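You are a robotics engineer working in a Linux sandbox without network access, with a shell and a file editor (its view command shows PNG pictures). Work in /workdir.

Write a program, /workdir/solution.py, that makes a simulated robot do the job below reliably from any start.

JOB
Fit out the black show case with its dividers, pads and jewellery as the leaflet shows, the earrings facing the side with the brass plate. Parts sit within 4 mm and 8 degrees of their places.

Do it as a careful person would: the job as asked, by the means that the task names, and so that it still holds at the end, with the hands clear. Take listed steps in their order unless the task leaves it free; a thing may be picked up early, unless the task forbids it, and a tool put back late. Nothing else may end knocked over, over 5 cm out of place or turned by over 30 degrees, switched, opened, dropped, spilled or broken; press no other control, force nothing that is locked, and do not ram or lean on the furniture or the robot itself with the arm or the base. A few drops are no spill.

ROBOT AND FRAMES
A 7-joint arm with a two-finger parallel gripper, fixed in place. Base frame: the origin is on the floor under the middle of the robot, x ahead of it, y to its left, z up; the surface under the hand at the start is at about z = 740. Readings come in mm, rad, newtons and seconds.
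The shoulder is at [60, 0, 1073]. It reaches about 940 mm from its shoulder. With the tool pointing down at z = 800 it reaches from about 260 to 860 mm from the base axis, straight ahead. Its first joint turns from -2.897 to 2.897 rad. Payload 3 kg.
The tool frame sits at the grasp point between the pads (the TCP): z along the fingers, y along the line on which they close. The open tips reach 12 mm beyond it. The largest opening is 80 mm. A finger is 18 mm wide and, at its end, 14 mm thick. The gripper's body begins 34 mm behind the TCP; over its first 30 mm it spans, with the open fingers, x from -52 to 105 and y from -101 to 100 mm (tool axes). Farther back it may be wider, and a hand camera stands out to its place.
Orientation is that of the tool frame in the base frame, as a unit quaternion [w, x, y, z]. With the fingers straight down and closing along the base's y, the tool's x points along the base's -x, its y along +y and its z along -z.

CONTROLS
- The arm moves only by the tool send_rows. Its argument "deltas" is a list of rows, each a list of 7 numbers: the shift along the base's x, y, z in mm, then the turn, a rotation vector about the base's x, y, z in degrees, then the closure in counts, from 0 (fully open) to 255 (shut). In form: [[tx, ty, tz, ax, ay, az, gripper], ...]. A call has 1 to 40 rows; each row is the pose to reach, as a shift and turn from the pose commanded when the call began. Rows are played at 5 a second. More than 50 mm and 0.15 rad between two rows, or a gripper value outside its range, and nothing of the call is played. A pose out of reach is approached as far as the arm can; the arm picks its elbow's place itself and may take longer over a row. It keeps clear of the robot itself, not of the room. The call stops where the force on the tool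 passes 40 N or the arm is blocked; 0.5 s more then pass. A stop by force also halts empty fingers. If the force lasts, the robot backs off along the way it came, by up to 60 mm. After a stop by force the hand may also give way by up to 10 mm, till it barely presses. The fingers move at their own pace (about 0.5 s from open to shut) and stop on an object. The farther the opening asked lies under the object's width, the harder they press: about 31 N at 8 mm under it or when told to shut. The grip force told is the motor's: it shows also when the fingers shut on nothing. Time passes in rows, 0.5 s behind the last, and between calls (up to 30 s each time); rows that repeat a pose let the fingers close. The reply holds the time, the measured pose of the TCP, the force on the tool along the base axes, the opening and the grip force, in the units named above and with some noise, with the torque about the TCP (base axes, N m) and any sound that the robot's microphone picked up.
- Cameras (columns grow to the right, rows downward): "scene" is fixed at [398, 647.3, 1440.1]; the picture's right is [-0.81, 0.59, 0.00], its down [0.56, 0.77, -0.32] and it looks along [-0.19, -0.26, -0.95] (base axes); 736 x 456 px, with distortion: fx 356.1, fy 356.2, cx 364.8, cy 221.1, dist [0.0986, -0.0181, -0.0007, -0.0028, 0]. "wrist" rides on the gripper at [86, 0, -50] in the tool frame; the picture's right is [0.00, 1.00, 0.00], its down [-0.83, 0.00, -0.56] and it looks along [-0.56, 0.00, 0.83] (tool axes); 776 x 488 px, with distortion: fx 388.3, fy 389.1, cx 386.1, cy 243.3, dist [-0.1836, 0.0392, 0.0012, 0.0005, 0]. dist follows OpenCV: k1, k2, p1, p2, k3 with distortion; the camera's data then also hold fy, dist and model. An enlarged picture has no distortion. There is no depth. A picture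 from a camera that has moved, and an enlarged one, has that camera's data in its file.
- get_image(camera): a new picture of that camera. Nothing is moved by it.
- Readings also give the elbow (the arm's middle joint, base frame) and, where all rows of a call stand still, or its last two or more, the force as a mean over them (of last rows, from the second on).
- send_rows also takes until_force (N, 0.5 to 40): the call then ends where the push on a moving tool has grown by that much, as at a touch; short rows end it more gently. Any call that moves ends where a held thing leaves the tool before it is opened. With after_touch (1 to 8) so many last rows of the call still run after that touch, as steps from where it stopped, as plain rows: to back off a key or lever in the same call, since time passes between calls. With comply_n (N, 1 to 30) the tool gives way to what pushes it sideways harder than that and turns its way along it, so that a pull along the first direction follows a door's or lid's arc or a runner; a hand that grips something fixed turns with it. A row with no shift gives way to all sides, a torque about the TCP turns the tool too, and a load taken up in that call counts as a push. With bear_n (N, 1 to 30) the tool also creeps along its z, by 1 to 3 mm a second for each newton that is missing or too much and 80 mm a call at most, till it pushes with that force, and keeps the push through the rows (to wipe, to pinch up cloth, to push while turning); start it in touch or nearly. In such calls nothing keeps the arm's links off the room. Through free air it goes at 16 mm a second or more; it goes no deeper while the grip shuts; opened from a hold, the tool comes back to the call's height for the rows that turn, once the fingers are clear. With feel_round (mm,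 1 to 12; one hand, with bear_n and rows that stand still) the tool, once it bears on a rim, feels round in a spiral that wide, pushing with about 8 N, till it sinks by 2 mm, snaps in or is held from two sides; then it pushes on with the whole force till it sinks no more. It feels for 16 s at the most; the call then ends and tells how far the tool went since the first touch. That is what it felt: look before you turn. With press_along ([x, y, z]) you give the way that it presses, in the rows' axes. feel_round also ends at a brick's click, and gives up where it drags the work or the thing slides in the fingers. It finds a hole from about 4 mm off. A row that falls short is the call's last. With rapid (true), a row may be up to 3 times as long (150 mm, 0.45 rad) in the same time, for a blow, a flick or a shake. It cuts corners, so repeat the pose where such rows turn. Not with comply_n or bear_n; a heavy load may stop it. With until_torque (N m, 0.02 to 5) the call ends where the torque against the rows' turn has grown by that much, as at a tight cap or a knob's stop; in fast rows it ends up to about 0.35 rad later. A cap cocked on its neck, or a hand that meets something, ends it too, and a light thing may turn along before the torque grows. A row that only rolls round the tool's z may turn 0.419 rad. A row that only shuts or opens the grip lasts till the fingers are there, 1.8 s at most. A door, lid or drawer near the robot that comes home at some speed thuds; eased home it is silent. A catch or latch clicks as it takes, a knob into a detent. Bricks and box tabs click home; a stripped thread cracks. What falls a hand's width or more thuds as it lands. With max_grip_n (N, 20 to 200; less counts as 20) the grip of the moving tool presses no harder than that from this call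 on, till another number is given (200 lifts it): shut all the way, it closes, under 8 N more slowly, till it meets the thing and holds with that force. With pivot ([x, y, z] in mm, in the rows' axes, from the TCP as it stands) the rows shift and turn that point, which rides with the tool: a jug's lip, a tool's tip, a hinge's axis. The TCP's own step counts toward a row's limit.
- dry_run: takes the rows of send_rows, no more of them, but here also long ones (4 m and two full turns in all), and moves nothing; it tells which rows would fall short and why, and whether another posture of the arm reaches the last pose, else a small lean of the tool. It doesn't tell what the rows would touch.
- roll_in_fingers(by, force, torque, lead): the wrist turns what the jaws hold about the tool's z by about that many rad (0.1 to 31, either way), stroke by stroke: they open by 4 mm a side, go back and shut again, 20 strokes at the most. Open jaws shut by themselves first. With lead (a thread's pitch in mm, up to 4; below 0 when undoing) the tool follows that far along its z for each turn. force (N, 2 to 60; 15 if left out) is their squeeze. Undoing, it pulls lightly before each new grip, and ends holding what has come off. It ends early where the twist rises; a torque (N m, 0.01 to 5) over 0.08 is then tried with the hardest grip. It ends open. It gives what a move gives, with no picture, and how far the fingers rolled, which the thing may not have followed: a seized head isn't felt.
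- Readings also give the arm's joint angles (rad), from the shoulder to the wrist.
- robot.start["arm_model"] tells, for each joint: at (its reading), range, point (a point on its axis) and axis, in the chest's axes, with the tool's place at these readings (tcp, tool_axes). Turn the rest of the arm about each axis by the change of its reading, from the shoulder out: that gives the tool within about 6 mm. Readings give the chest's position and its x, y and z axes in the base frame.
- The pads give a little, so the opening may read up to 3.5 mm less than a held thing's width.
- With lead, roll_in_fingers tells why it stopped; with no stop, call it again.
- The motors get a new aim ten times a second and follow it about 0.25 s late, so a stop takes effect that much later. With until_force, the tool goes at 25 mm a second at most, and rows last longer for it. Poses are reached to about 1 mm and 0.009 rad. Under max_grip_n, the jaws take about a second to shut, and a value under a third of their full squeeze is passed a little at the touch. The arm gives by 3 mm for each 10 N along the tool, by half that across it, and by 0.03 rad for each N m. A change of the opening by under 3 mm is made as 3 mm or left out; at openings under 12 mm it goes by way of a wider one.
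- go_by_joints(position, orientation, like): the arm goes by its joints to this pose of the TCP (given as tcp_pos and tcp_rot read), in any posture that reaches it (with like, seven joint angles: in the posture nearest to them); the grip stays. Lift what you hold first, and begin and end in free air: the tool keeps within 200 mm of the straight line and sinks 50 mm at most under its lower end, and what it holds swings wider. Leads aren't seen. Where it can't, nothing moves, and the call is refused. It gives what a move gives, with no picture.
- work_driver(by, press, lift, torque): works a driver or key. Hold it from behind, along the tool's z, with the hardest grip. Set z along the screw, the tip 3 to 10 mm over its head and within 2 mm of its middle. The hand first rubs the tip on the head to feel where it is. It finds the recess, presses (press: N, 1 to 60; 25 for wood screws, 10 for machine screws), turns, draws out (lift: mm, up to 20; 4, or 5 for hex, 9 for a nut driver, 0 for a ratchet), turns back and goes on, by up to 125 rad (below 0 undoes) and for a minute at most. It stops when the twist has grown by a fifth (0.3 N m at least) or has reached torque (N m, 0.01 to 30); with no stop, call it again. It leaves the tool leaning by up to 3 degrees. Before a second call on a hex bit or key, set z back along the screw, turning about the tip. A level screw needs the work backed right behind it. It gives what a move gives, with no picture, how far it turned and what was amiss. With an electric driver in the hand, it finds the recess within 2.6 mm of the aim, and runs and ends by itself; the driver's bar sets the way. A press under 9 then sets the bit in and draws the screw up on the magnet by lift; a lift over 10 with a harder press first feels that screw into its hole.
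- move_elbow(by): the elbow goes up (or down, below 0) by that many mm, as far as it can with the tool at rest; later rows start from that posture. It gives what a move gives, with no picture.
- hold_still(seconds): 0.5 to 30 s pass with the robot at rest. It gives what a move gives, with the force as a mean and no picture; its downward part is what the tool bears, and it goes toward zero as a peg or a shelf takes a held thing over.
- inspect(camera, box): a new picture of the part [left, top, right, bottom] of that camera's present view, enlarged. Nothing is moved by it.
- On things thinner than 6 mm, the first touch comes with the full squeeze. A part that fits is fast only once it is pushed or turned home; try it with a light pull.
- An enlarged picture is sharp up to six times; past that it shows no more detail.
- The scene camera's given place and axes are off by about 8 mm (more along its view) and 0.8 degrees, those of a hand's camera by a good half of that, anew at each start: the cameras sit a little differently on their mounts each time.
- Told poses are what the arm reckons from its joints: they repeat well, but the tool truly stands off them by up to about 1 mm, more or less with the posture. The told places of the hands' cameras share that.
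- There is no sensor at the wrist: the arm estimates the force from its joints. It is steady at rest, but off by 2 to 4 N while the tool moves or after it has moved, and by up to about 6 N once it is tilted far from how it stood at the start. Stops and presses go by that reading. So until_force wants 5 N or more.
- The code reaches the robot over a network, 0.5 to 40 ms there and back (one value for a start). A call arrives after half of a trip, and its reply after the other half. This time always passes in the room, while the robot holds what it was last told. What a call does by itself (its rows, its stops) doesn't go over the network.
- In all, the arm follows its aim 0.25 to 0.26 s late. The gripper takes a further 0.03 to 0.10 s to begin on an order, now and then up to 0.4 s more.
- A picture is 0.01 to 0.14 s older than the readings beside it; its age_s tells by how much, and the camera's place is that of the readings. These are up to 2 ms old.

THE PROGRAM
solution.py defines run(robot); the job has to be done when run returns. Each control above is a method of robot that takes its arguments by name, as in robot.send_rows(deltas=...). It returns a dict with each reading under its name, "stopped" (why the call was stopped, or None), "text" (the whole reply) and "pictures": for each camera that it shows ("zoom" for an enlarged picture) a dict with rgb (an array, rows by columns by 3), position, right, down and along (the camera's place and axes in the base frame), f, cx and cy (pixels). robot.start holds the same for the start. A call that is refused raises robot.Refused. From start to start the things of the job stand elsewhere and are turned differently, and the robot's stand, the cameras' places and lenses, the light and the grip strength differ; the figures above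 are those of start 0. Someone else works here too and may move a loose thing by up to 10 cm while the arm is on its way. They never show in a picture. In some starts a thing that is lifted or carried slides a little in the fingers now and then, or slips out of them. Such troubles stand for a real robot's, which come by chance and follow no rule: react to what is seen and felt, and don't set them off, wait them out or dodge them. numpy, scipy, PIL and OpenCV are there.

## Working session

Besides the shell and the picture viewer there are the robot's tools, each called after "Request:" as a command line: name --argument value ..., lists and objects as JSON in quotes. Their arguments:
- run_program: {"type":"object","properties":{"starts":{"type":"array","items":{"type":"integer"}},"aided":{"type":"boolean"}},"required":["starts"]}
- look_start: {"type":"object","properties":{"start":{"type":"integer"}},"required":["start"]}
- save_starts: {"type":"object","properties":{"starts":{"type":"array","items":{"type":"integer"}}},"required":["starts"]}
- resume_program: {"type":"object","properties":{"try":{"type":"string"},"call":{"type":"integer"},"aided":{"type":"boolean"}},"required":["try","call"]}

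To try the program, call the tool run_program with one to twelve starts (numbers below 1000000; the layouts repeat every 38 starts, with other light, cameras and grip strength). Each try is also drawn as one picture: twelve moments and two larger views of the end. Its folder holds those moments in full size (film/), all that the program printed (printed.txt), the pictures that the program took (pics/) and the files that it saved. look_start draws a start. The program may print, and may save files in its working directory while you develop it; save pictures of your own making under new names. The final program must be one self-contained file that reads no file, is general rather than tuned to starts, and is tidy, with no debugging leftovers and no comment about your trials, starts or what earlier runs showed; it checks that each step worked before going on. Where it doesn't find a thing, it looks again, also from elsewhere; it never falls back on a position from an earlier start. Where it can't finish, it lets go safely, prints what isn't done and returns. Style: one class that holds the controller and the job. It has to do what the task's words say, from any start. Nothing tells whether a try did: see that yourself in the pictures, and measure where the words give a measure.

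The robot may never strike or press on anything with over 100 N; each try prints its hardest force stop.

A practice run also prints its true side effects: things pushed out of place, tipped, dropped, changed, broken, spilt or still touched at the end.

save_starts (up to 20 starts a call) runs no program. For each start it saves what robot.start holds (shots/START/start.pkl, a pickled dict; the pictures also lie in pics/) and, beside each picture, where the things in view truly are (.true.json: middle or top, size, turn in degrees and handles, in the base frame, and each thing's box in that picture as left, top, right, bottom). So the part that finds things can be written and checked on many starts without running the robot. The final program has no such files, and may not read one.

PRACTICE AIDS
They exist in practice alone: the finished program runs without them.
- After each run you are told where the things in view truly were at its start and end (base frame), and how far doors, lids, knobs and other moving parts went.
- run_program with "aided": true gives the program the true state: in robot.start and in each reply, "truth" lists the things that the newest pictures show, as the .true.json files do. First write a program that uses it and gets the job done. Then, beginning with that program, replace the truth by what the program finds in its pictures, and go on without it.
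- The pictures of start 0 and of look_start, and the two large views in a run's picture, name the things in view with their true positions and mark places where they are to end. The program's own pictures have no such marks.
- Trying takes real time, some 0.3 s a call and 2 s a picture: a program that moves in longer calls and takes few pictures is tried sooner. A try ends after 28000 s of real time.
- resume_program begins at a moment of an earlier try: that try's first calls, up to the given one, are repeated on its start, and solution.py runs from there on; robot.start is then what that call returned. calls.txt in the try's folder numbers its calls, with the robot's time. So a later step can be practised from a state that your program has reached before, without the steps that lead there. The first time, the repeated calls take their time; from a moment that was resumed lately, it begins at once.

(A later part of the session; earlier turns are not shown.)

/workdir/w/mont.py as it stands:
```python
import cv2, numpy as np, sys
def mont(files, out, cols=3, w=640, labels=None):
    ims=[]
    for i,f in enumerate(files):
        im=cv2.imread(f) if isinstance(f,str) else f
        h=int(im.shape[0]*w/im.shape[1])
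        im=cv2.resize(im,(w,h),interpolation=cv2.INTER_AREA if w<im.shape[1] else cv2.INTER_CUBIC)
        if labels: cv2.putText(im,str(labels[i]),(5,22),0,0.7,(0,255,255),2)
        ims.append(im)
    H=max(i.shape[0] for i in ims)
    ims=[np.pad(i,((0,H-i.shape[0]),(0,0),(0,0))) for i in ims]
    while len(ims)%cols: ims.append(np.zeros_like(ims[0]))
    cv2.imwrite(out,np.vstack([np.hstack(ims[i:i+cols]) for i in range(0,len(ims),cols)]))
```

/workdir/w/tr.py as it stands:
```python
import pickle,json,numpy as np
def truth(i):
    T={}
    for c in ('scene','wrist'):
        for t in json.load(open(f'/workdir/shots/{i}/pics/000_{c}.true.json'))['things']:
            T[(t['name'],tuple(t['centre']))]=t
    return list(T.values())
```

View /workdir/w/m.png

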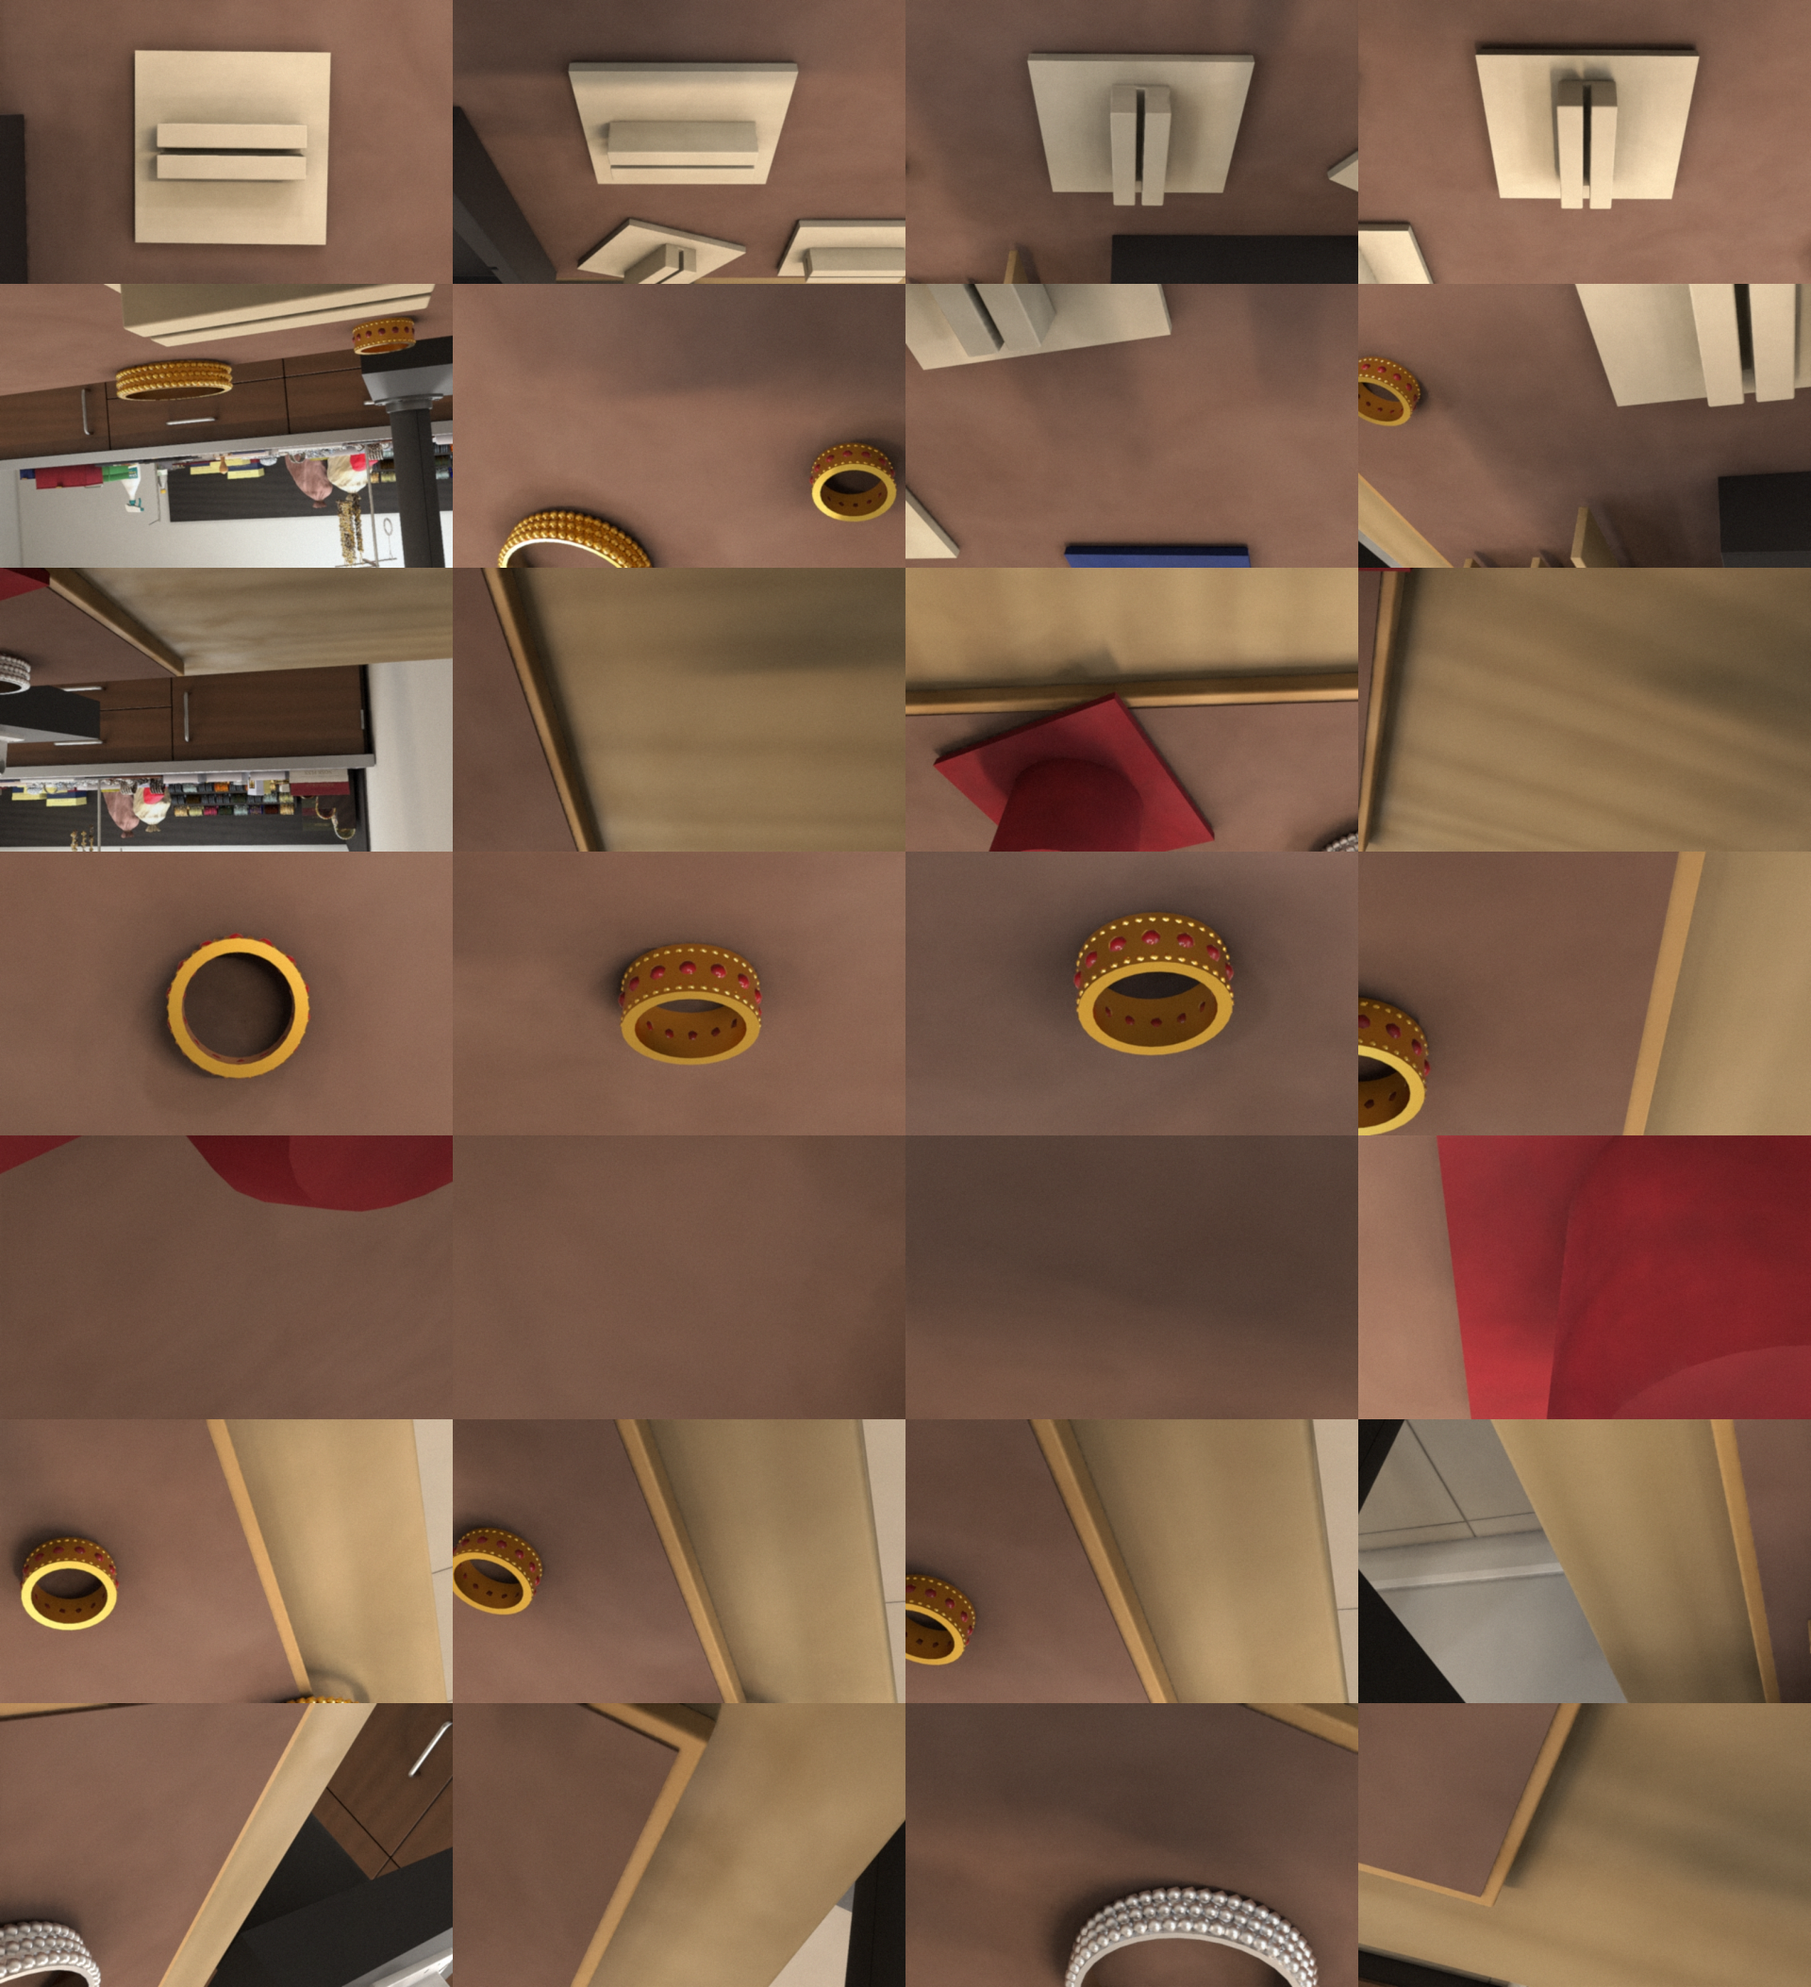

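View /workdir/w/m2.png

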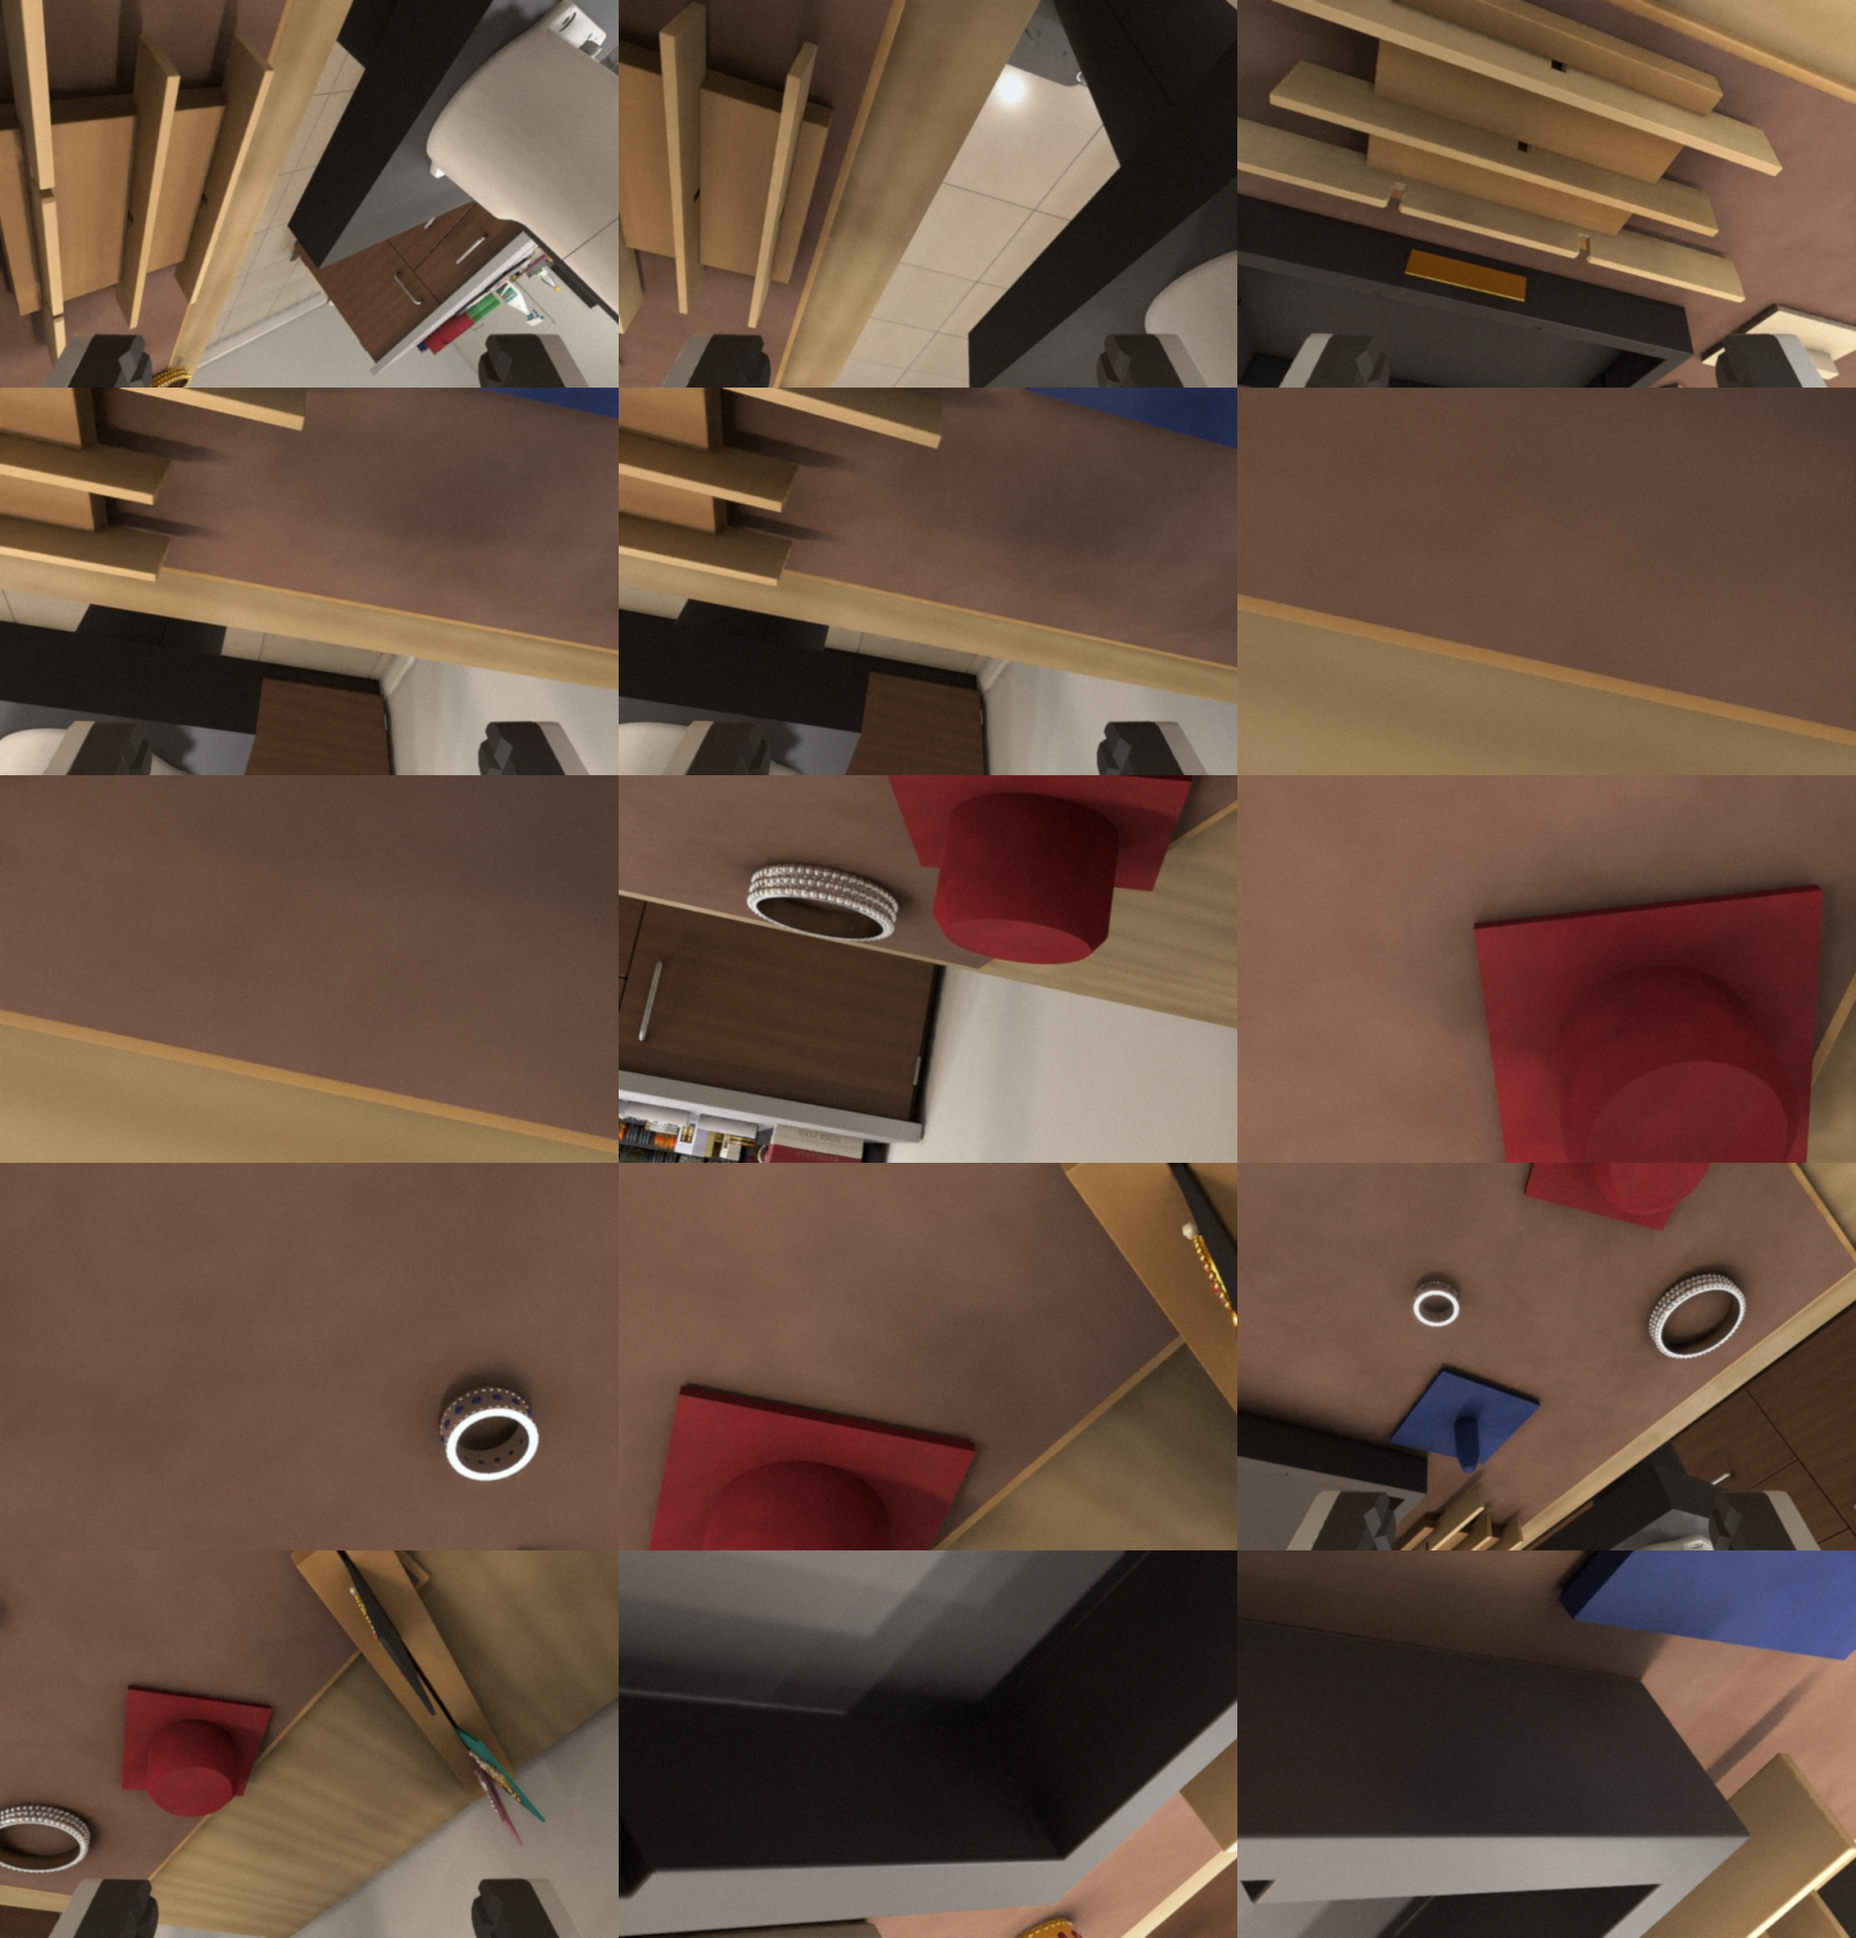

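```bash
cd /workdir/w; python3 -c "
from tr import *
S=np.array([60,0,1073.])
def span(p,z):
    v=p-207*z-S; a=v@z; return np.hypot(np.linalg.norm(v-a*z)-88,a)
for i in range(38):
    T=truth(i); case=[t for t in T if 'case' in t['name']][0]; ld=[t for t in T if 'long' in t['name']][0]
    a=np.radians(ld['yaw']);R=np.array([[np.cos(a),np.sin(a)],[-np.sin(a),np.cos(a)]]); o=np.array(ld['centre'][:2])+R[1]*140
    s=''
    for t in T:
        p=np.array(t['centre']); p[2]=t['foot_top_z'][1]-5; loc=R@(p[:2]-o)
        if 'card' in t['name']:
            d=R[0]; p[:2]-=8*d
        else: d=(p-S)[:2]/np.linalg.norm((p-S)[:2])
        L=[l for l in range(0,90,2) if span(p,np.r_[d*np.sin(np.radians(l)),-np.cos(np.radians(l))])<708]
        L=L[0] if L else 99
        nm=t['name'].replace('narrow ','').split()[0][:4]+t['name'].split()[-1][:2]
        if L>0: s+=' %s:lean%d'%(nm,L)
        if t['tilt']>(7 if 'card' in t['name'] else 0): s+=' %s:TILT%d%s'%(nm,t['tilt'],np.round(loc))
        if t['foot_top_z'][0]<745 and not t['tilt']: s+=' %s:table%s'%(nm,np.round(loc))
        if np.hypot(*p[:2])<340: s+=' %s:near%d'%(nm,np.hypot(*p[:2]))
    c=R@(np.array(case['centre'][:2])-o)
    print(i,np.round(c),(case['yaw']-ld['yaw']+180)%360-180,s)
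"; grep -n "fell\|short\|limit" ../runs/008_start2/calls.txt | head -5; head -c 600 ../runs/008_start2/calls.txt
```

```text
0 [0. 0.] 0.0  pinkca:lean50 tealca:lean10 silvri:table[  16. -249.]
1 [0. 0.] 0.0  pinkca:lean2 goldri:table[-170. -262.]
2 [ 1. -0.] 0.0 
3 [ 1. -1.] 0.0  creapa:lean18 creapa:TILT8[-298.  139.] goldba:TILT12[-268. -249.]
4 [0. 0.] 0.0  pinkca:lean28 goldba:TILT13[-156. -246.] bluepa:lean6 silvba:TILT13[ 262. -246.]
5 [ 0. -1.] 0.0 
6 [1. 0.] 0.0  creapa:lean20 creapa:table[-299.  180.]
7 [1. 0.] 0.0  goldba:TILT13[-240. -245.]
8 [ 1. -1.] 0.0  goldba:TILT12[-205. -250.] silvba:TILT18[ 279. -238.]
9 [1. 1.] 0.0  pinkca:lean6
10 [-1.  0.] 0.0  pinkca:lean99 tealca:lean14 bluepa:lean10
11 [-2.  0.] 0.0  pinkca:lean99 tealca:lean26 goldri:TILT33[-274. -243.] silvri:lean16
12 [-0.  0.] 0.0 
13 [1. 1.] 0.0  pinkca:lean42 creapa:lean6 creapa:TILT9[-299.  117.] tealca:lean8 goldba:TILT17[-231. -236.] silvri:TILT33[-108. -241.]
14 [-1.  1.] 0.0  pinkca:lean28 goldri:table[-270. -248.]
15 [1. 0.] 0.0  pinkca:lean36 creapa:lean6 tealca:lean4 silvri:lean6
16 [-0.  0.] 0.0  creapa:TILT6[-312.  143.] silvba:TILT17[423. -72.]
17 [-5. 19.] 174.0  creapa:lean4 pinkca:lean38 creapa:lean18 tealca:lean4 goldri:TILT43[ 141. -238.]
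18 [0. 1.] 0.0  silvri:TILT37[ 120. -241.]
19 [0. 0.] 0.0 
20 [-1.  0.] 0.0  pinkca:lean6
21 [0. 0.] 0.0 
22 [-1.  0.] 0.0  goldri:TILT34[-163. -242.]
23 [-1.  0.] 0.0  silvba:TILT16[ 211. -238.]
24 [1. 0.] 0.0  goldba:TILT16[-208. -237.]
25 [-1.  0.] 0.0  creapa:lean6 creapa:table[-331.  182.] silvba:TILT15[ 254. -240.]
26 [1. 1.] 0.0  goldba:TILT14[-166. -244.] silvri:TILT34[ 150. -243.] silvba:TILT13[ 275. -248.]
27 [1. 1.] 0.0 
28 [-1.  0.] 0.0 
29 [0. 1.] 0.0  pinkca:lean12 creapa:lean8
30 [ 1. -1.] 0.0  creapa:TILT6[-293.  147.] goldba:TILT16[-334. -236.]
31 [0. 0.] 0.0 
32 [1. 1.] 0.0  pinkca:lean99 blacca:lean8 tealca:lean42 goldba:TILT18[-136. -236.] silvba:TILT12[ 187. -250.]
33 [-1. -1.] 0.0  creapa:TILT12[-313.  112.]
34 [ 1. -1.] 0.0  silvba:TILT17[ 225. -239.]
35 [-2.  1.] 0.0 
36 [-1.  0.] 0.0  creapa:TILT11[-303.  113.] goldba:TILT17[-330. -239.]
37 [-0. -1.] 0.0  pinkca:lean32 tealca:lean2 goldba:TILT12[-207. -250.] silvba:TILT14[ 266. -243.]
1 0.8 s send_rows
2 1.5 s send_rows
3 2.8 s send_rows
4 3.5 s send_rows
5 5.1 s hold_still
6 5.1 s get_image
7 8.3 s send_rows
8 9.0 s send_rows
9 10.5 s hold_still
10 10.5 s get_image
11 16.1 s send_rows
12 16.8 s send_rows
13 18.4 s hold_still
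14 18.4 s get_image
15 22.7 s send_rows
16 23.5 s send_rows
17 25.0 s hold_still
18 25.0 s get_image
19 29.4 s send_rows
20 30.1 s send_rows
21 31.6 s hold_still
22 31.7 s get_image
23 33.8 s send_rows
24 34.5 s send_rows
25 36.0 s hold_still
26 36.1 s get_image
27 36.8 s send_rows
28 38.8 s send_rows
29 39.5 s send_rows
30 41.0 s hold_still
31 41.0 s 
```

```bash
cd /workdir; cat > w/base.py <<'E'
import numpy as np, cv2, pickle, time
from scipy.spatial.transform import Rotation as Rot
np.set_printoptions(precision=2,suppress=True,linewidth=170)
def Rz(a): return Rot.from_euler('z',a,degrees=True).as_matrix()
DOWN=np.diag([-1.,1,-1])
def quat(q): return Rot.from_quat([q[1],q[2],q[3],q[0]]).as_matrix()
def split(p,R):
    z=R[:,2]; ax=np.cross([0,0,-1.],z); s=np.linalg.norm(ax); lean=ax/max(s,1e-9)*np.arctan2(s,-z[2])
    Y=Rot.from_rotvec(-lean).as_matrix()@R@DOWN; yaw=np.degrees(np.arctan2(Y[1,0],Y[0,0])); az=np.degrees(np.arctan2(p[1],p[0]-60))
    return lean, az+(yaw-az+135)%360-135
class B:
    def __init__(s,robot):
        s.r=robot; s.last=robot.start
        s.p=np.array(robot.start['tcp_pos'],float); s.R=quat(robot.start['tcp_rot']); s.g=0
    def rows(s,p,R,g,step):
        l0,y0=split(s.p,s.R); l1,y1=split(p,R); d=p-s.p
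        n=int(max(1,np.ceil(np.linalg.norm(d)/step),np.ceil((np.linalg.norm(l1-l0)+np.radians(abs(y1-y0)))/0.14)))
        out=[]
        for k in np.arange(1,n+1)/n:
            Rk=Rot.from_rotvec(l0+(l1-l0)*k).as_matrix()@Rz(y0+(y1-y0)*k)@DOWN
            out.append([float(v) for v in (*(d*k),*np.degrees(Rot.from_matrix(Rk@s.R.T).as_rotvec()),g)])
        return out
    def go(s,p,R=None,g=None,step=40,say=False,**kw):
        R=s.R if R is None else R; g=s.g if g is None else g; p=np.array(p,float)
        rows=s.rows(p,R,g,step)
        if len(rows)>40:
            l0,y0=split(s.p,s.R); l1,y1=split(p,R)
            s.go((s.p+p)/2,Rot.from_rotvec((l0+l1)/2).as_matrix()@Rz((y0+y1)/2)@DOWN,g,step); return s.go(p,R,g,step,say,**kw)
        o=s.r.send_rows(deltas=rows,**kw); s.last=o; s.p=p; s.R=R; s.g=g
        e=np.array(o['tcp_pos'])-p
        if np.linalg.norm(e)>3 or o['stopped']:
            print('SHORT',p,o['text']); s.p=np.array(o['tcp_pos'],float); s.R=quat(o['tcp_rot'])
        if say: print('go',p,e,o['force'],o['grip_width'])
        return o
    def err(s):
        o=s.last; return np.r_[np.array(o['tcp_pos'])-s.p,1000*Rot.from_matrix(quat(o['tcp_rot'])@s.R.T).as_rotvec()]
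    def hold(s,t=.5): s.last=s.r.hold_still(seconds=t)
    def pic(s,name,cam='wrist',box=None):
        o=s.r.get_image(camera=cam) if box is None else s.r.inspect(camera=cam,box=box)
        P=list(o['pictures'].values())[0]
        pickle.dump((P,o.get('truth'),s.last['tcp_pos'],s.last['tcp_rot']),open(name+'.pkl','wb'))
        cv2.imwrite(name+'.png',P['rgb'][...,::-1]); return P
E
cat w/base.py > solution.py; cat >> solution.py <<'E'
def run(robot):
    b=B(robot)
    tilt=lambda a,y=0: Rz(y)@Rot.from_rotvec(np.array([0,-1.,0])*np.radians(a)).as_matrix()@DOWN
    print(robot.dry_run(deltas=[[200,0,0,0,0,0,0],[500,0,0,0,0,0,0]]))
    print(robot.dry_run(deltas=[[20,0,0,0,0,0,0]]))
    def view(name,P,dist,t,a,half):
        R=tilt(t,a+np.degrees(np.arctan2(P[1],P[0]))*(name[:4] not in 'case rack card crac slot notc')); al=R@np.array([-.5623,0,.8269])
        p=np.array(P)-al*dist-R@np.array([86,0,-50.])
        b.go(np.r_[b.p[:2],max(b.p[2],900)])
        b.go(np.r_[p[:2],max(p[2],900)],R); b.go(p,R); b.hold(1)
        w=388*half/dist; 
        if w>370: b.pic(name)
        else: b.pic(name,box=[int(386-w),int(243-w*.63),int(386+w),int(243+w*.63)])
    for k,(P,t,a) in enumerate([((558,7,779),-25,0),((558,7,779),-10,90),((558,7,779),-10,-90),((558,7,779),-15,170),((558,7,779),10,0),((558,7,779),-15,45)]):
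        view('case%d'%k,P,260,t,a,300)
    for n,P,h in (('cream',(483,219,758),80),('gring',(372,199,753),35),('gban',(335,302,755),60),('blue',(480,393,765),80),('red',(509,-369,765),80),('sban',(395,-322,755),60)):
        for k,(t,a) in enumerate([(-30,0),(15,0),(10,-90),(10,90)]):
            view('%s%d'%(n,k),P,200,t,a,h)
    for k,(t,a) in enumerate([(-30,0),(5,0),(15,-90),(15,90),(15,180)]):
        view('rack%d'%k,(395,8,765),230,t,a,145)
    view('notch0',(418,48,770),200,10,0,35)
    for k,(t,a) in enumerate([(-30,0),(15,0),(10,-90),(10,90)]):
        view('card%d'%k,(602,-273,785),220,t,a,70)
    view('crack0',(602,-273,765),260,0,0,170)
    view('crack1',(602,-273,765),260,0,90,170)
    view('slot0',(558,128,779),190,-25,0,35)
    view('slot1',(558,-114,779),190,-25,0,35)
    view('leafa',(720,7,850),380,0,30,500)
    view('leafb',(720,7,850),380,0,-30,500)
    rng=np.random.default_rng(0)
    for P,a in (((558,7,830),90),((600,-70,830),0)):
        P=np.array(P,float); b.go(P+[0,0,80],tilt(0,a))
        for style in ('plain','yaw','slow'):
            print(style,a)
            for k in range(5):
                Q=P+np.r_[rng.uniform(-.6,.6,2),0]; R=tilt(0,a+rng.uniform(-.4,.4))
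                b.go(Q+[0,0,12],Rz(3*(style=='yaw'))@R); b.go(Q,R,step=2 if style=='slow' else 40); e1=b.err(); b.hold(); e2=b.err()
                b.go(Q-[0,0,2]); e3=b.err(); b.go(Q-[0,0,5]); e4=b.err()
                print(e1,e2,e3[:3],e4[:3])
E
```

```text
(no output)
```

Request:
run_program --starts '[2]' --aided true

```text
start 2: the program ran to its end; ended at 440 s after 384 calls; force stops 0; side effects: none; picture: runs/009_start2/film.png
truly, at the start (base frame, mm): black show case middle [558.0, 7.0, 764.0], turned -90.0 degrees; long divider middle [418.0, 8.0, 765.0], turned -90.0 degrees; short divider middle [383.0, 8.0, 765.0], turned -90.0 degrees; short divider middle [348.0, 8.0, 765.0], turned -90.0 degrees; cream slotted pad middle [615.0, 204.0, 758.0], turned 149.0 degrees; pink earring card middle [602.0, -358.0, 785.0], turned -90.0 degrees; cream slotted pad middle [605.0, 317.0, 758.0], turned -90.0 degrees; black earring card middle [603.0, -188.0, 785.0], turned -90.0 degrees; cream slotted pad middle [483.0, 219.0, 758.0], turned -91.0 degrees; teal earring card middle [602.0, -273.0, 785.0], turned -90.0 degrees; blue finger pad middle [480.0, 393.0, 770.0], turned 177.0 degrees; gold band ring middle [372.0, 199.0, 753.0], turned -101.0 degrees; narrow gold bangle middle [335.0, 302.0, 755.0], turned 78.0 degrees; blue finger pad middle [468.0, -172.0, 770.0], turned 2.0 degrees; silver band ring middle [534.0, -249.0, 753.0], turned -104.0 degrees; narrow silver bangle middle [395.0, -322.0, 755.0], turned 38.0 degrees
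truly, at the end (base frame, mm): black show case middle [558.0, 7.0, 764.0], turned -90.0 degrees; long divider middle [418.0, 8.0, 765.0], turned -90.0 degrees; short divider middle [383.0, 8.0, 765.0], turned -90.0 degrees; short divider middle [348.0, 8.0, 765.0], turned -90.0 degrees; cream slotted pad middle [615.0, 204.0, 758.0], turned 149.0 degrees; cream slotted pad middle [605.0, 317.0, 758.0], turned -90.0 degrees; black earring card middle [603.0, -188.0, 785.0], turned -90.0 degrees; cream slotted pad middle [483.0, 219.0, 758.0], turned -91.0 degrees; teal earring card middle [602.0, -273.0, 785.0], turned -90.0 degrees; blue finger pad middle [480.0, 393.0, 770.0], turned 177.0 degrees; gold band ring middle [372.0, 199.0, 753.0], turned -101.0 degrees; narrow gold bangle middle [335.0, 302.0, 755.0], turned 78.0 degrees; blue finger pad middle [468.0, -172.0, 770.0], turned 2.0 degrees; brown work board middle [493.0, 8.0, 744.0], turned -90.0 degrees; show case leaflet middle [784.0, 16.0, 873.0], turned -90.0 degrees; card holder middle [606.0, -273.0, 756.0], turned -90.0 degrees
0.3   0.  ]
[ 1.06  0.34 -0.2   0.    0.    0.12] [ 0.96  0.34 -0.4   0.    0.    1.54] [1.06 0.24 0.6 ] [ 0.86  0.04 -0.2 ]
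[ 0.52 -0.12 -0.2   2.83 -2.82 -0.69] [ 0.52 -0.02  0.    0.   -2.83 -0.69] [ 0.72 -0.02 -0.2 ] [0.72 0.18 0.3 ]
slow 90
[ 1.07  0.33  0.3  -0.01 -2.83 -1.97] [ 0.97  0.43  0.4  -0.01 -2.83 -1.97] [ 1.07  0.63 -0.1 ] [0.97 0.73 0.6 ]
[ 0.83  0.07  0.1  -0.   -2.83 -4.42] [ 0.73  0.17  0.1  -0.   -2.83 -4.42] [0.93 0.17 0.2 ] [0.73 0.47 0.3 ]
[ 0.32  0.13  0.    0.01 -2.83 -3.23] [ 0.32  0.23  0.    0.01 -2.83 -3.23] [0.22 0.13 0.  ] [0.22 0.23 0.4 ]
[ 1.07 -0.19  0.3  -0.   -2.83  3.9 ] [ 0.97  0.01  0.3  -0.   -2.83  3.9 ] [ 0.97 -0.09  0.4 ] [0.87 0.01 0.6 ]
[ 0.49  0.09  0.5  -0.   -2.83  2.93] [ 0.39  0.29  0.5  -0.   -2.83  2.93] [ 0.79  0.59 -0.1 ] [0.49 0.79 0.  ]
plain 0
[ 0.83  0.43  0.1  -2.   -0.    2.28] [ 0.73  0.23  0.1  -2.   -0.    0.28] [0.83 0.13 0.  ] [ 0.93  0.23 -0.2 ]
[-0.    0.3   0.1  -4.   -0.01 -2.01] [ 0.3   0.3   0.3  -2.   -0.   -2.01] [ 0.4  0.1 -0.1] [0.5 0.2 0.1]
[ 0.31 -0.05  0.2  -2.    0.01  0.16] [ 0.31 -0.05  0.5  -2.    0.01  0.16] [0.61 0.05 0.4 ] [ 0.31 -0.15  0.3 ]
[-0.    0.22 -0.1  -4.    0.    2.69] [-0.    0.42  0.2  -2.    0.    2.69] [1.   0.52 0.  ] [1.2  0.42 0.1 ]
[ 1.04  0.32 -0.2  -4.    0.01  0.25] [ 1.04  0.52  0.1  -4.    0.01  0.25] [ 0.74  0.22 -0.1 ] [1.14 0.52 0.4 ]
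yaw 0
[ 0.61  0.36  0.1  -4.    0.01 -0.29] [ 0.61  0.36  0.3  -4.    0.01  1.71] [0.41 0.36 0.3 ] [0.71 0.56 0.5 ]
[ 0.2   0.04 -0.4  -4.   -0.    3.6 ] [ 0.2   0.24 -0.1  -4.   -0.    3.6 ] [ 0.2   0.34 -0.1 ] [0.2  0.34 0.7 ]
[ 0.56  0.27  0.1  -4.    2.   -0.12] [ 0.66  0.37  0.5  -4.    0.   -0.12] [0.66 0.57 0.2 ] [0.76 0.57 0.8 ]
[ 0.67  0.35  0.1  -4.   -0.01 -3.96] [ 0.67  0.35  0.1  -4.   -0.01 -1.96] [0.77 0.25 0.1 ] [0.77 0.15 0.3 ]
[ 0.57 -0.05  0.1  -4.    0.    4.  ] [ 0.57  0.05  0.4  -4.    0.    4.  ] [0.47 0.15 0.  ] [0.47 0.05 0.1 ]
slow 0
[ 0.29 -0.24  0.5  -4.   -0.01 -2.91] [ 0.29 -0.14  0.6  -4.   -0.01 -2.91] [ 0.29 -0.04  0.1 ] [ 0.29 -0.24  0.2 ]
[ 0.66  0.15  0.2  -4.   -0.01  0.4 ] [ 0.76  0.25  0.3  -4.   -0.01  0.4 ] [0.56 0.15 0.6 ] [0.76 0.05 0.2 ]
[ 0.3  -0.14  0.3  -4.   -0.01  0.01] [ 0.3  -0.14  0.4  -4.   -0.01  0.01] [ 0.6  -0.14  0.4 ] [ 0.4  -0.14  0.4 ]
[ 0.5  -0.48 -0.4  -4.   -0.01  1.05] [ 0.5  -0.48 -0.1  -4.   -0.01  1.05] [ 0.5   0.02 -0.1 ] [0.5  0.02 0.6 ]
[ 0.28  0.26  0.4  -4.   -0.01  0.8 ] [ 0.28  0.26  0.6  -4.   -0.01  0.8 ] [0.48 0.56 0.4 ] [0.48 0.36 0.  ]
```

```bash
cd /workdir/w; d=$(ls -d ../runs/* | tail -1); echo $d; head -n -12 $d/printed.txt | cut -c1-900; python3 -c "
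from mont import *
d='$d/'
mont([d+n+'.png' for n in 'blue0 blue1 red1 gban1 rack1 rack2 rack4 notch0 card0 card1 card2 card3 crack0 slot0 leafa'.split()],'m2.png',cols=4,w=440)
"
```

```text
../runs/009_start2
{'stopped': None, 'text': 'would fall short: row 2 (row 2: the arm is stretched; short by 130.0 mm and 0.0 rad; no clear posture reaches the last pose from here)', 'would fall short': 'row 2 (row 2: the arm is stretched; short by 130.0 mm and 0.0 rad; no clear posture reaches the last pose from here)', 'truth': [{'name': 'black show case', 'centre': [558.0, 7.0, 764.0], 'size': [258.0, 178.0, 30.0], 'yaw': -90.0, 'tilt': 0, 'foot_top_z': [749.0, 779.0]}, {'name': 'long divider', 'centre': [418.0, 8.0, 765.0], 'size': [243.0, 4.0, 22.0], 'yaw': -90.0, 'tilt': 0, 'foot_top_z': [754.0, 776.0]}, {'name': 'short divider', 'centre': [383.0, 8.0, 765.0], 'size': [163.0, 4.0, 22.0], 'yaw': -90.0, 'tilt': 0, 'foot_top_z': [754.0, 776.0]}, {'name': 'short divider', 'centre': [348.0, 8.0, 765.0], 'size': [163.0, 4.0, 22.0], 'yaw': -90.0, 'tilt': 0, 'foot_top_z': [754.0, 776.0]}, {'name': 'cream slo
{'stopped': None, 'text': 'every row is in reach', 'every row is in reach': '', 'truth': [{'name': 'black show case', 'centre': [558.0, 7.0, 764.0], 'size': [258.0, 178.0, 30.0], 'yaw': -90.0, 'tilt': 0, 'foot_top_z': [749.0, 779.0]}, {'name': 'long divider', 'centre': [418.0, 8.0, 765.0], 'size': [243.0, 4.0, 22.0], 'yaw': -90.0, 'tilt': 0, 'foot_top_z': [754.0, 776.0]}, {'name': 'short divider', 'centre': [383.0, 8.0, 765.0], 'size': [163.0, 4.0, 22.0], 'yaw': -90.0, 'tilt': 0, 'foot_top_z': [754.0, 776.0]}, {'name': 'short divider', 'centre': [348.0, 8.0, 765.0], 'size': [163.0, 4.0, 22.0], 'yaw': -90.0, 'tilt': 0, 'foot_top_z': [754.0, 776.0]}, {'name': 'cream slotted pad', 'centre':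 [615.0, 204.0, 758.0], 'size': [75.0, 75.0, 19.0], 'yaw': 149.0, 'tilt': 0, 'foot_top_z': [749.0, 768.0]}, {'name': 'pink earring card', 'centre': [602.0, -358.0, 785.0], 'size': [50.0, 5.0, 64.0], 'yaw'
SHORT [323.13 172.86 900.  ] t: 78.2
tcp_pos: [332.5, 177.4, 900.2]
tcp_rot: [0.08, -0.241, 0.967, 0.022]
force: [-0.4, 0.5, 0.1]
torque: [0.07, -0.12, 0.03]
grip_width: 79.9
gripper_force: 0.1
joint angles: [0.147, -0.422, 0.623, 3.03, 0.613, 0.358, -0.307]
elbow: [-15.1, 38.0, 1389.0]
out of reach, approached as far as the arm can: row 6 (row 6: joint 4 at its end (1 is at the shoulder); short by 11.0 mm and 0.105 rad)
joints allow a turn about the tool's z of: [2.094, -3.316]
chest position: [-0.2, -0.1, 1073.2]
chest axes: [[1.0, 0.0, 0.0], [0.0, 1.0, 0.0], [0.0, 0.0, 1.0]]
SHORT [323.13 172.86 900.  ] t: 81.6
tcp_pos: [322.7, 173.4, 891.8]
tcp_rot: [0.126, -0.242, 0.961, 0.031]
force: [0.0, 0.5, 0.4]
torque: [0.05, -0.02, 0.06]
grip_width: 79.9
gripper_force: 0.1
joint angles: [-0.124, -0.555, 1.096, 3.033, 1.251, 0.391, -0.709]
elbow: [-65.1, 89.0, 1361.2]
out of reach, approached as far as the arm can: row 2 (row 2: the arm would meet the robot's body; short by 8.0 mm and 0.0 rad)
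joints allow a turn about the tool's z of: [0.0, -2.967]
chest position: [-0.1, 0.0, 1073.2]
chest axes: [[1.0, 0.0, 0.0], [0.0, 1.0, 0.0], [0.0, 0.0, 1.0]]
plain 90
[ 0.84  0.08  0.5   0.    0.   -0.66] [ 0.74  0.08  0.    0.    0.   -0.66] [0.74 0.08 0.5 ] [ 0.84 -0.02  0.4 ]
[ 0.68 -0.68 -0.5   0.    0.   -2.93] [ 0.68 -0.48 -0.3   0.    0.   -2.93] [ 0.58 -0.48  0.3 ] [ 0.68 -0.48  0.3 ]
[ 1.07 -0.08  0.2   0.    0.    2.22] [ 0.97 -0.18  0.3   0.    0.    2.22] [ 1.07 -0.08  0.3 ] [ 1.07 -0.28  0.3 ]
[ 0.78 -0.08 -0.4   0.    0.   -0.12] [ 0.78  0.22 -0.1   0.    0.   -0.12] [ 0.78  0.12 -0.2 ] [0.58 0.22 0.5 ]
[ 0.87  0.26 -0.2   0.    0.   -1.79] [ 0.87  0.16  0.2   0.    0.   -1.79] [0.77 0.06 0.2 ] [0.97 0.16 0.2 ]
yaw 90
[ 0.69  0.16  0.2   0.    0.   -0.58] [ 0.59  0.36  0.2   0.    0.   -0.58] [0.69 0.46 0.3 ] [ 0.59 -0.24  0.5 ]
[ 0.64 -0.11  0.9   0.    0.    3.76] [ 0.54  0.19  0.   -0.01 -2.83  3.76] [0.64 0.19 0.1 ] [0.34 0.09 0.2 ]
[ 0.55 -0.7   0.4   2.83  0.   -2.06] [ 0.55 -0.4   0.2   0.    0.   -0.64] [ 0.75 -0.2   0.4 ] [ 0.85 -0.3   0.  ]
[ 1.06  0.34 -0.2   0.    0.    0.12] [ 0.96  0.34 -0.4   0.    0.    1.54] [1.06 0.24 0.6 ] [ 0.86  0.04 -0.2 ]
[ 0.52 -0.12 -0.2   2.83 -2.82 -0.69] [ 0.52 -0.02  0.    0.   -2.83 -0.69] [ 0.72 -0.02 -0.2 ] [0.72 0.18 0.3 ]
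slow 90
[ 1.07  0.33  0.3  -0.01 -2.83 -1.97] [ 0.97  0.43  0.4  -0.01 -2.83 -1.97] [ 1.07  0.63 -0.1 ] [0.97 0.73 0.6 ]
[ 0.83  0.07  0.1  -0.   -2.83 -4.42] [ 0.73  0.17  0.1  -0.   -2.83 -4.42] [0.93 0.17 0.2 ] [0.73 0.47 0.3 ]
[ 0.32  0.13  0.    0.01 -2.83 -3.23] [ 0.32  0.23  0.    0.01 -2.83 -3.23] [0.22 0.13 0.  ] [0.22 0.23 0.4 ]
[ 1.07 -0.19  0.3  -0.   -2.83  3.9 ] [ 0.97  0.01  0.3  -0.   -2.83  3.9 ] [ 0.97 -0.09  0.4 ] [0.87 0.01 0.6 ]
[ 0.49  0.09  0.5  -0.   -2.83  2.93] [ 0.39  0.29  0.5  -0.   -2.83  2.93] [ 0.79  0.59 -0.1 ] [0.49 0.79 0.  ]
plain 0
[ 0.83  0.43  0.1  -2.   -0.    2.28] [ 0.73  0.23  0.1  -2.   -0.    0.28] [0.83 0.13 0.  ] [ 0.93  0.23 -0.2 ]
[-0.    0.3   0.1  -4.   -0.01 -2.01] [ 0.3   0.3   0.3  -2.   -0.   -2.01] [ 0.4  0.1 -0.1] [0.5 0.2 0.1]
[ 0.31 -0.05  0.2  -2.    0.01  0.16] [ 0.31 -0.05  0.5  -2.    0.01  0.16] [0.61 0.05 0.4 ] [ 0.31 -0.15  0.3 ]
[-0.    0.22 -0.1  -4.    0.    2.69] [-0.    0.42  0.2  -2.    0.    2.69] [1.   0.52 0.  ] [1.2  0.42 0.1 ]
[ 1.04  0.32 -0.2  -4.    0.01  0.25] [ 1.04  0.52  0.1  -4.    0.01  0.25] [ 0.74  0.22 -0.1 ] [1.14 0.52 0.4 ]
```

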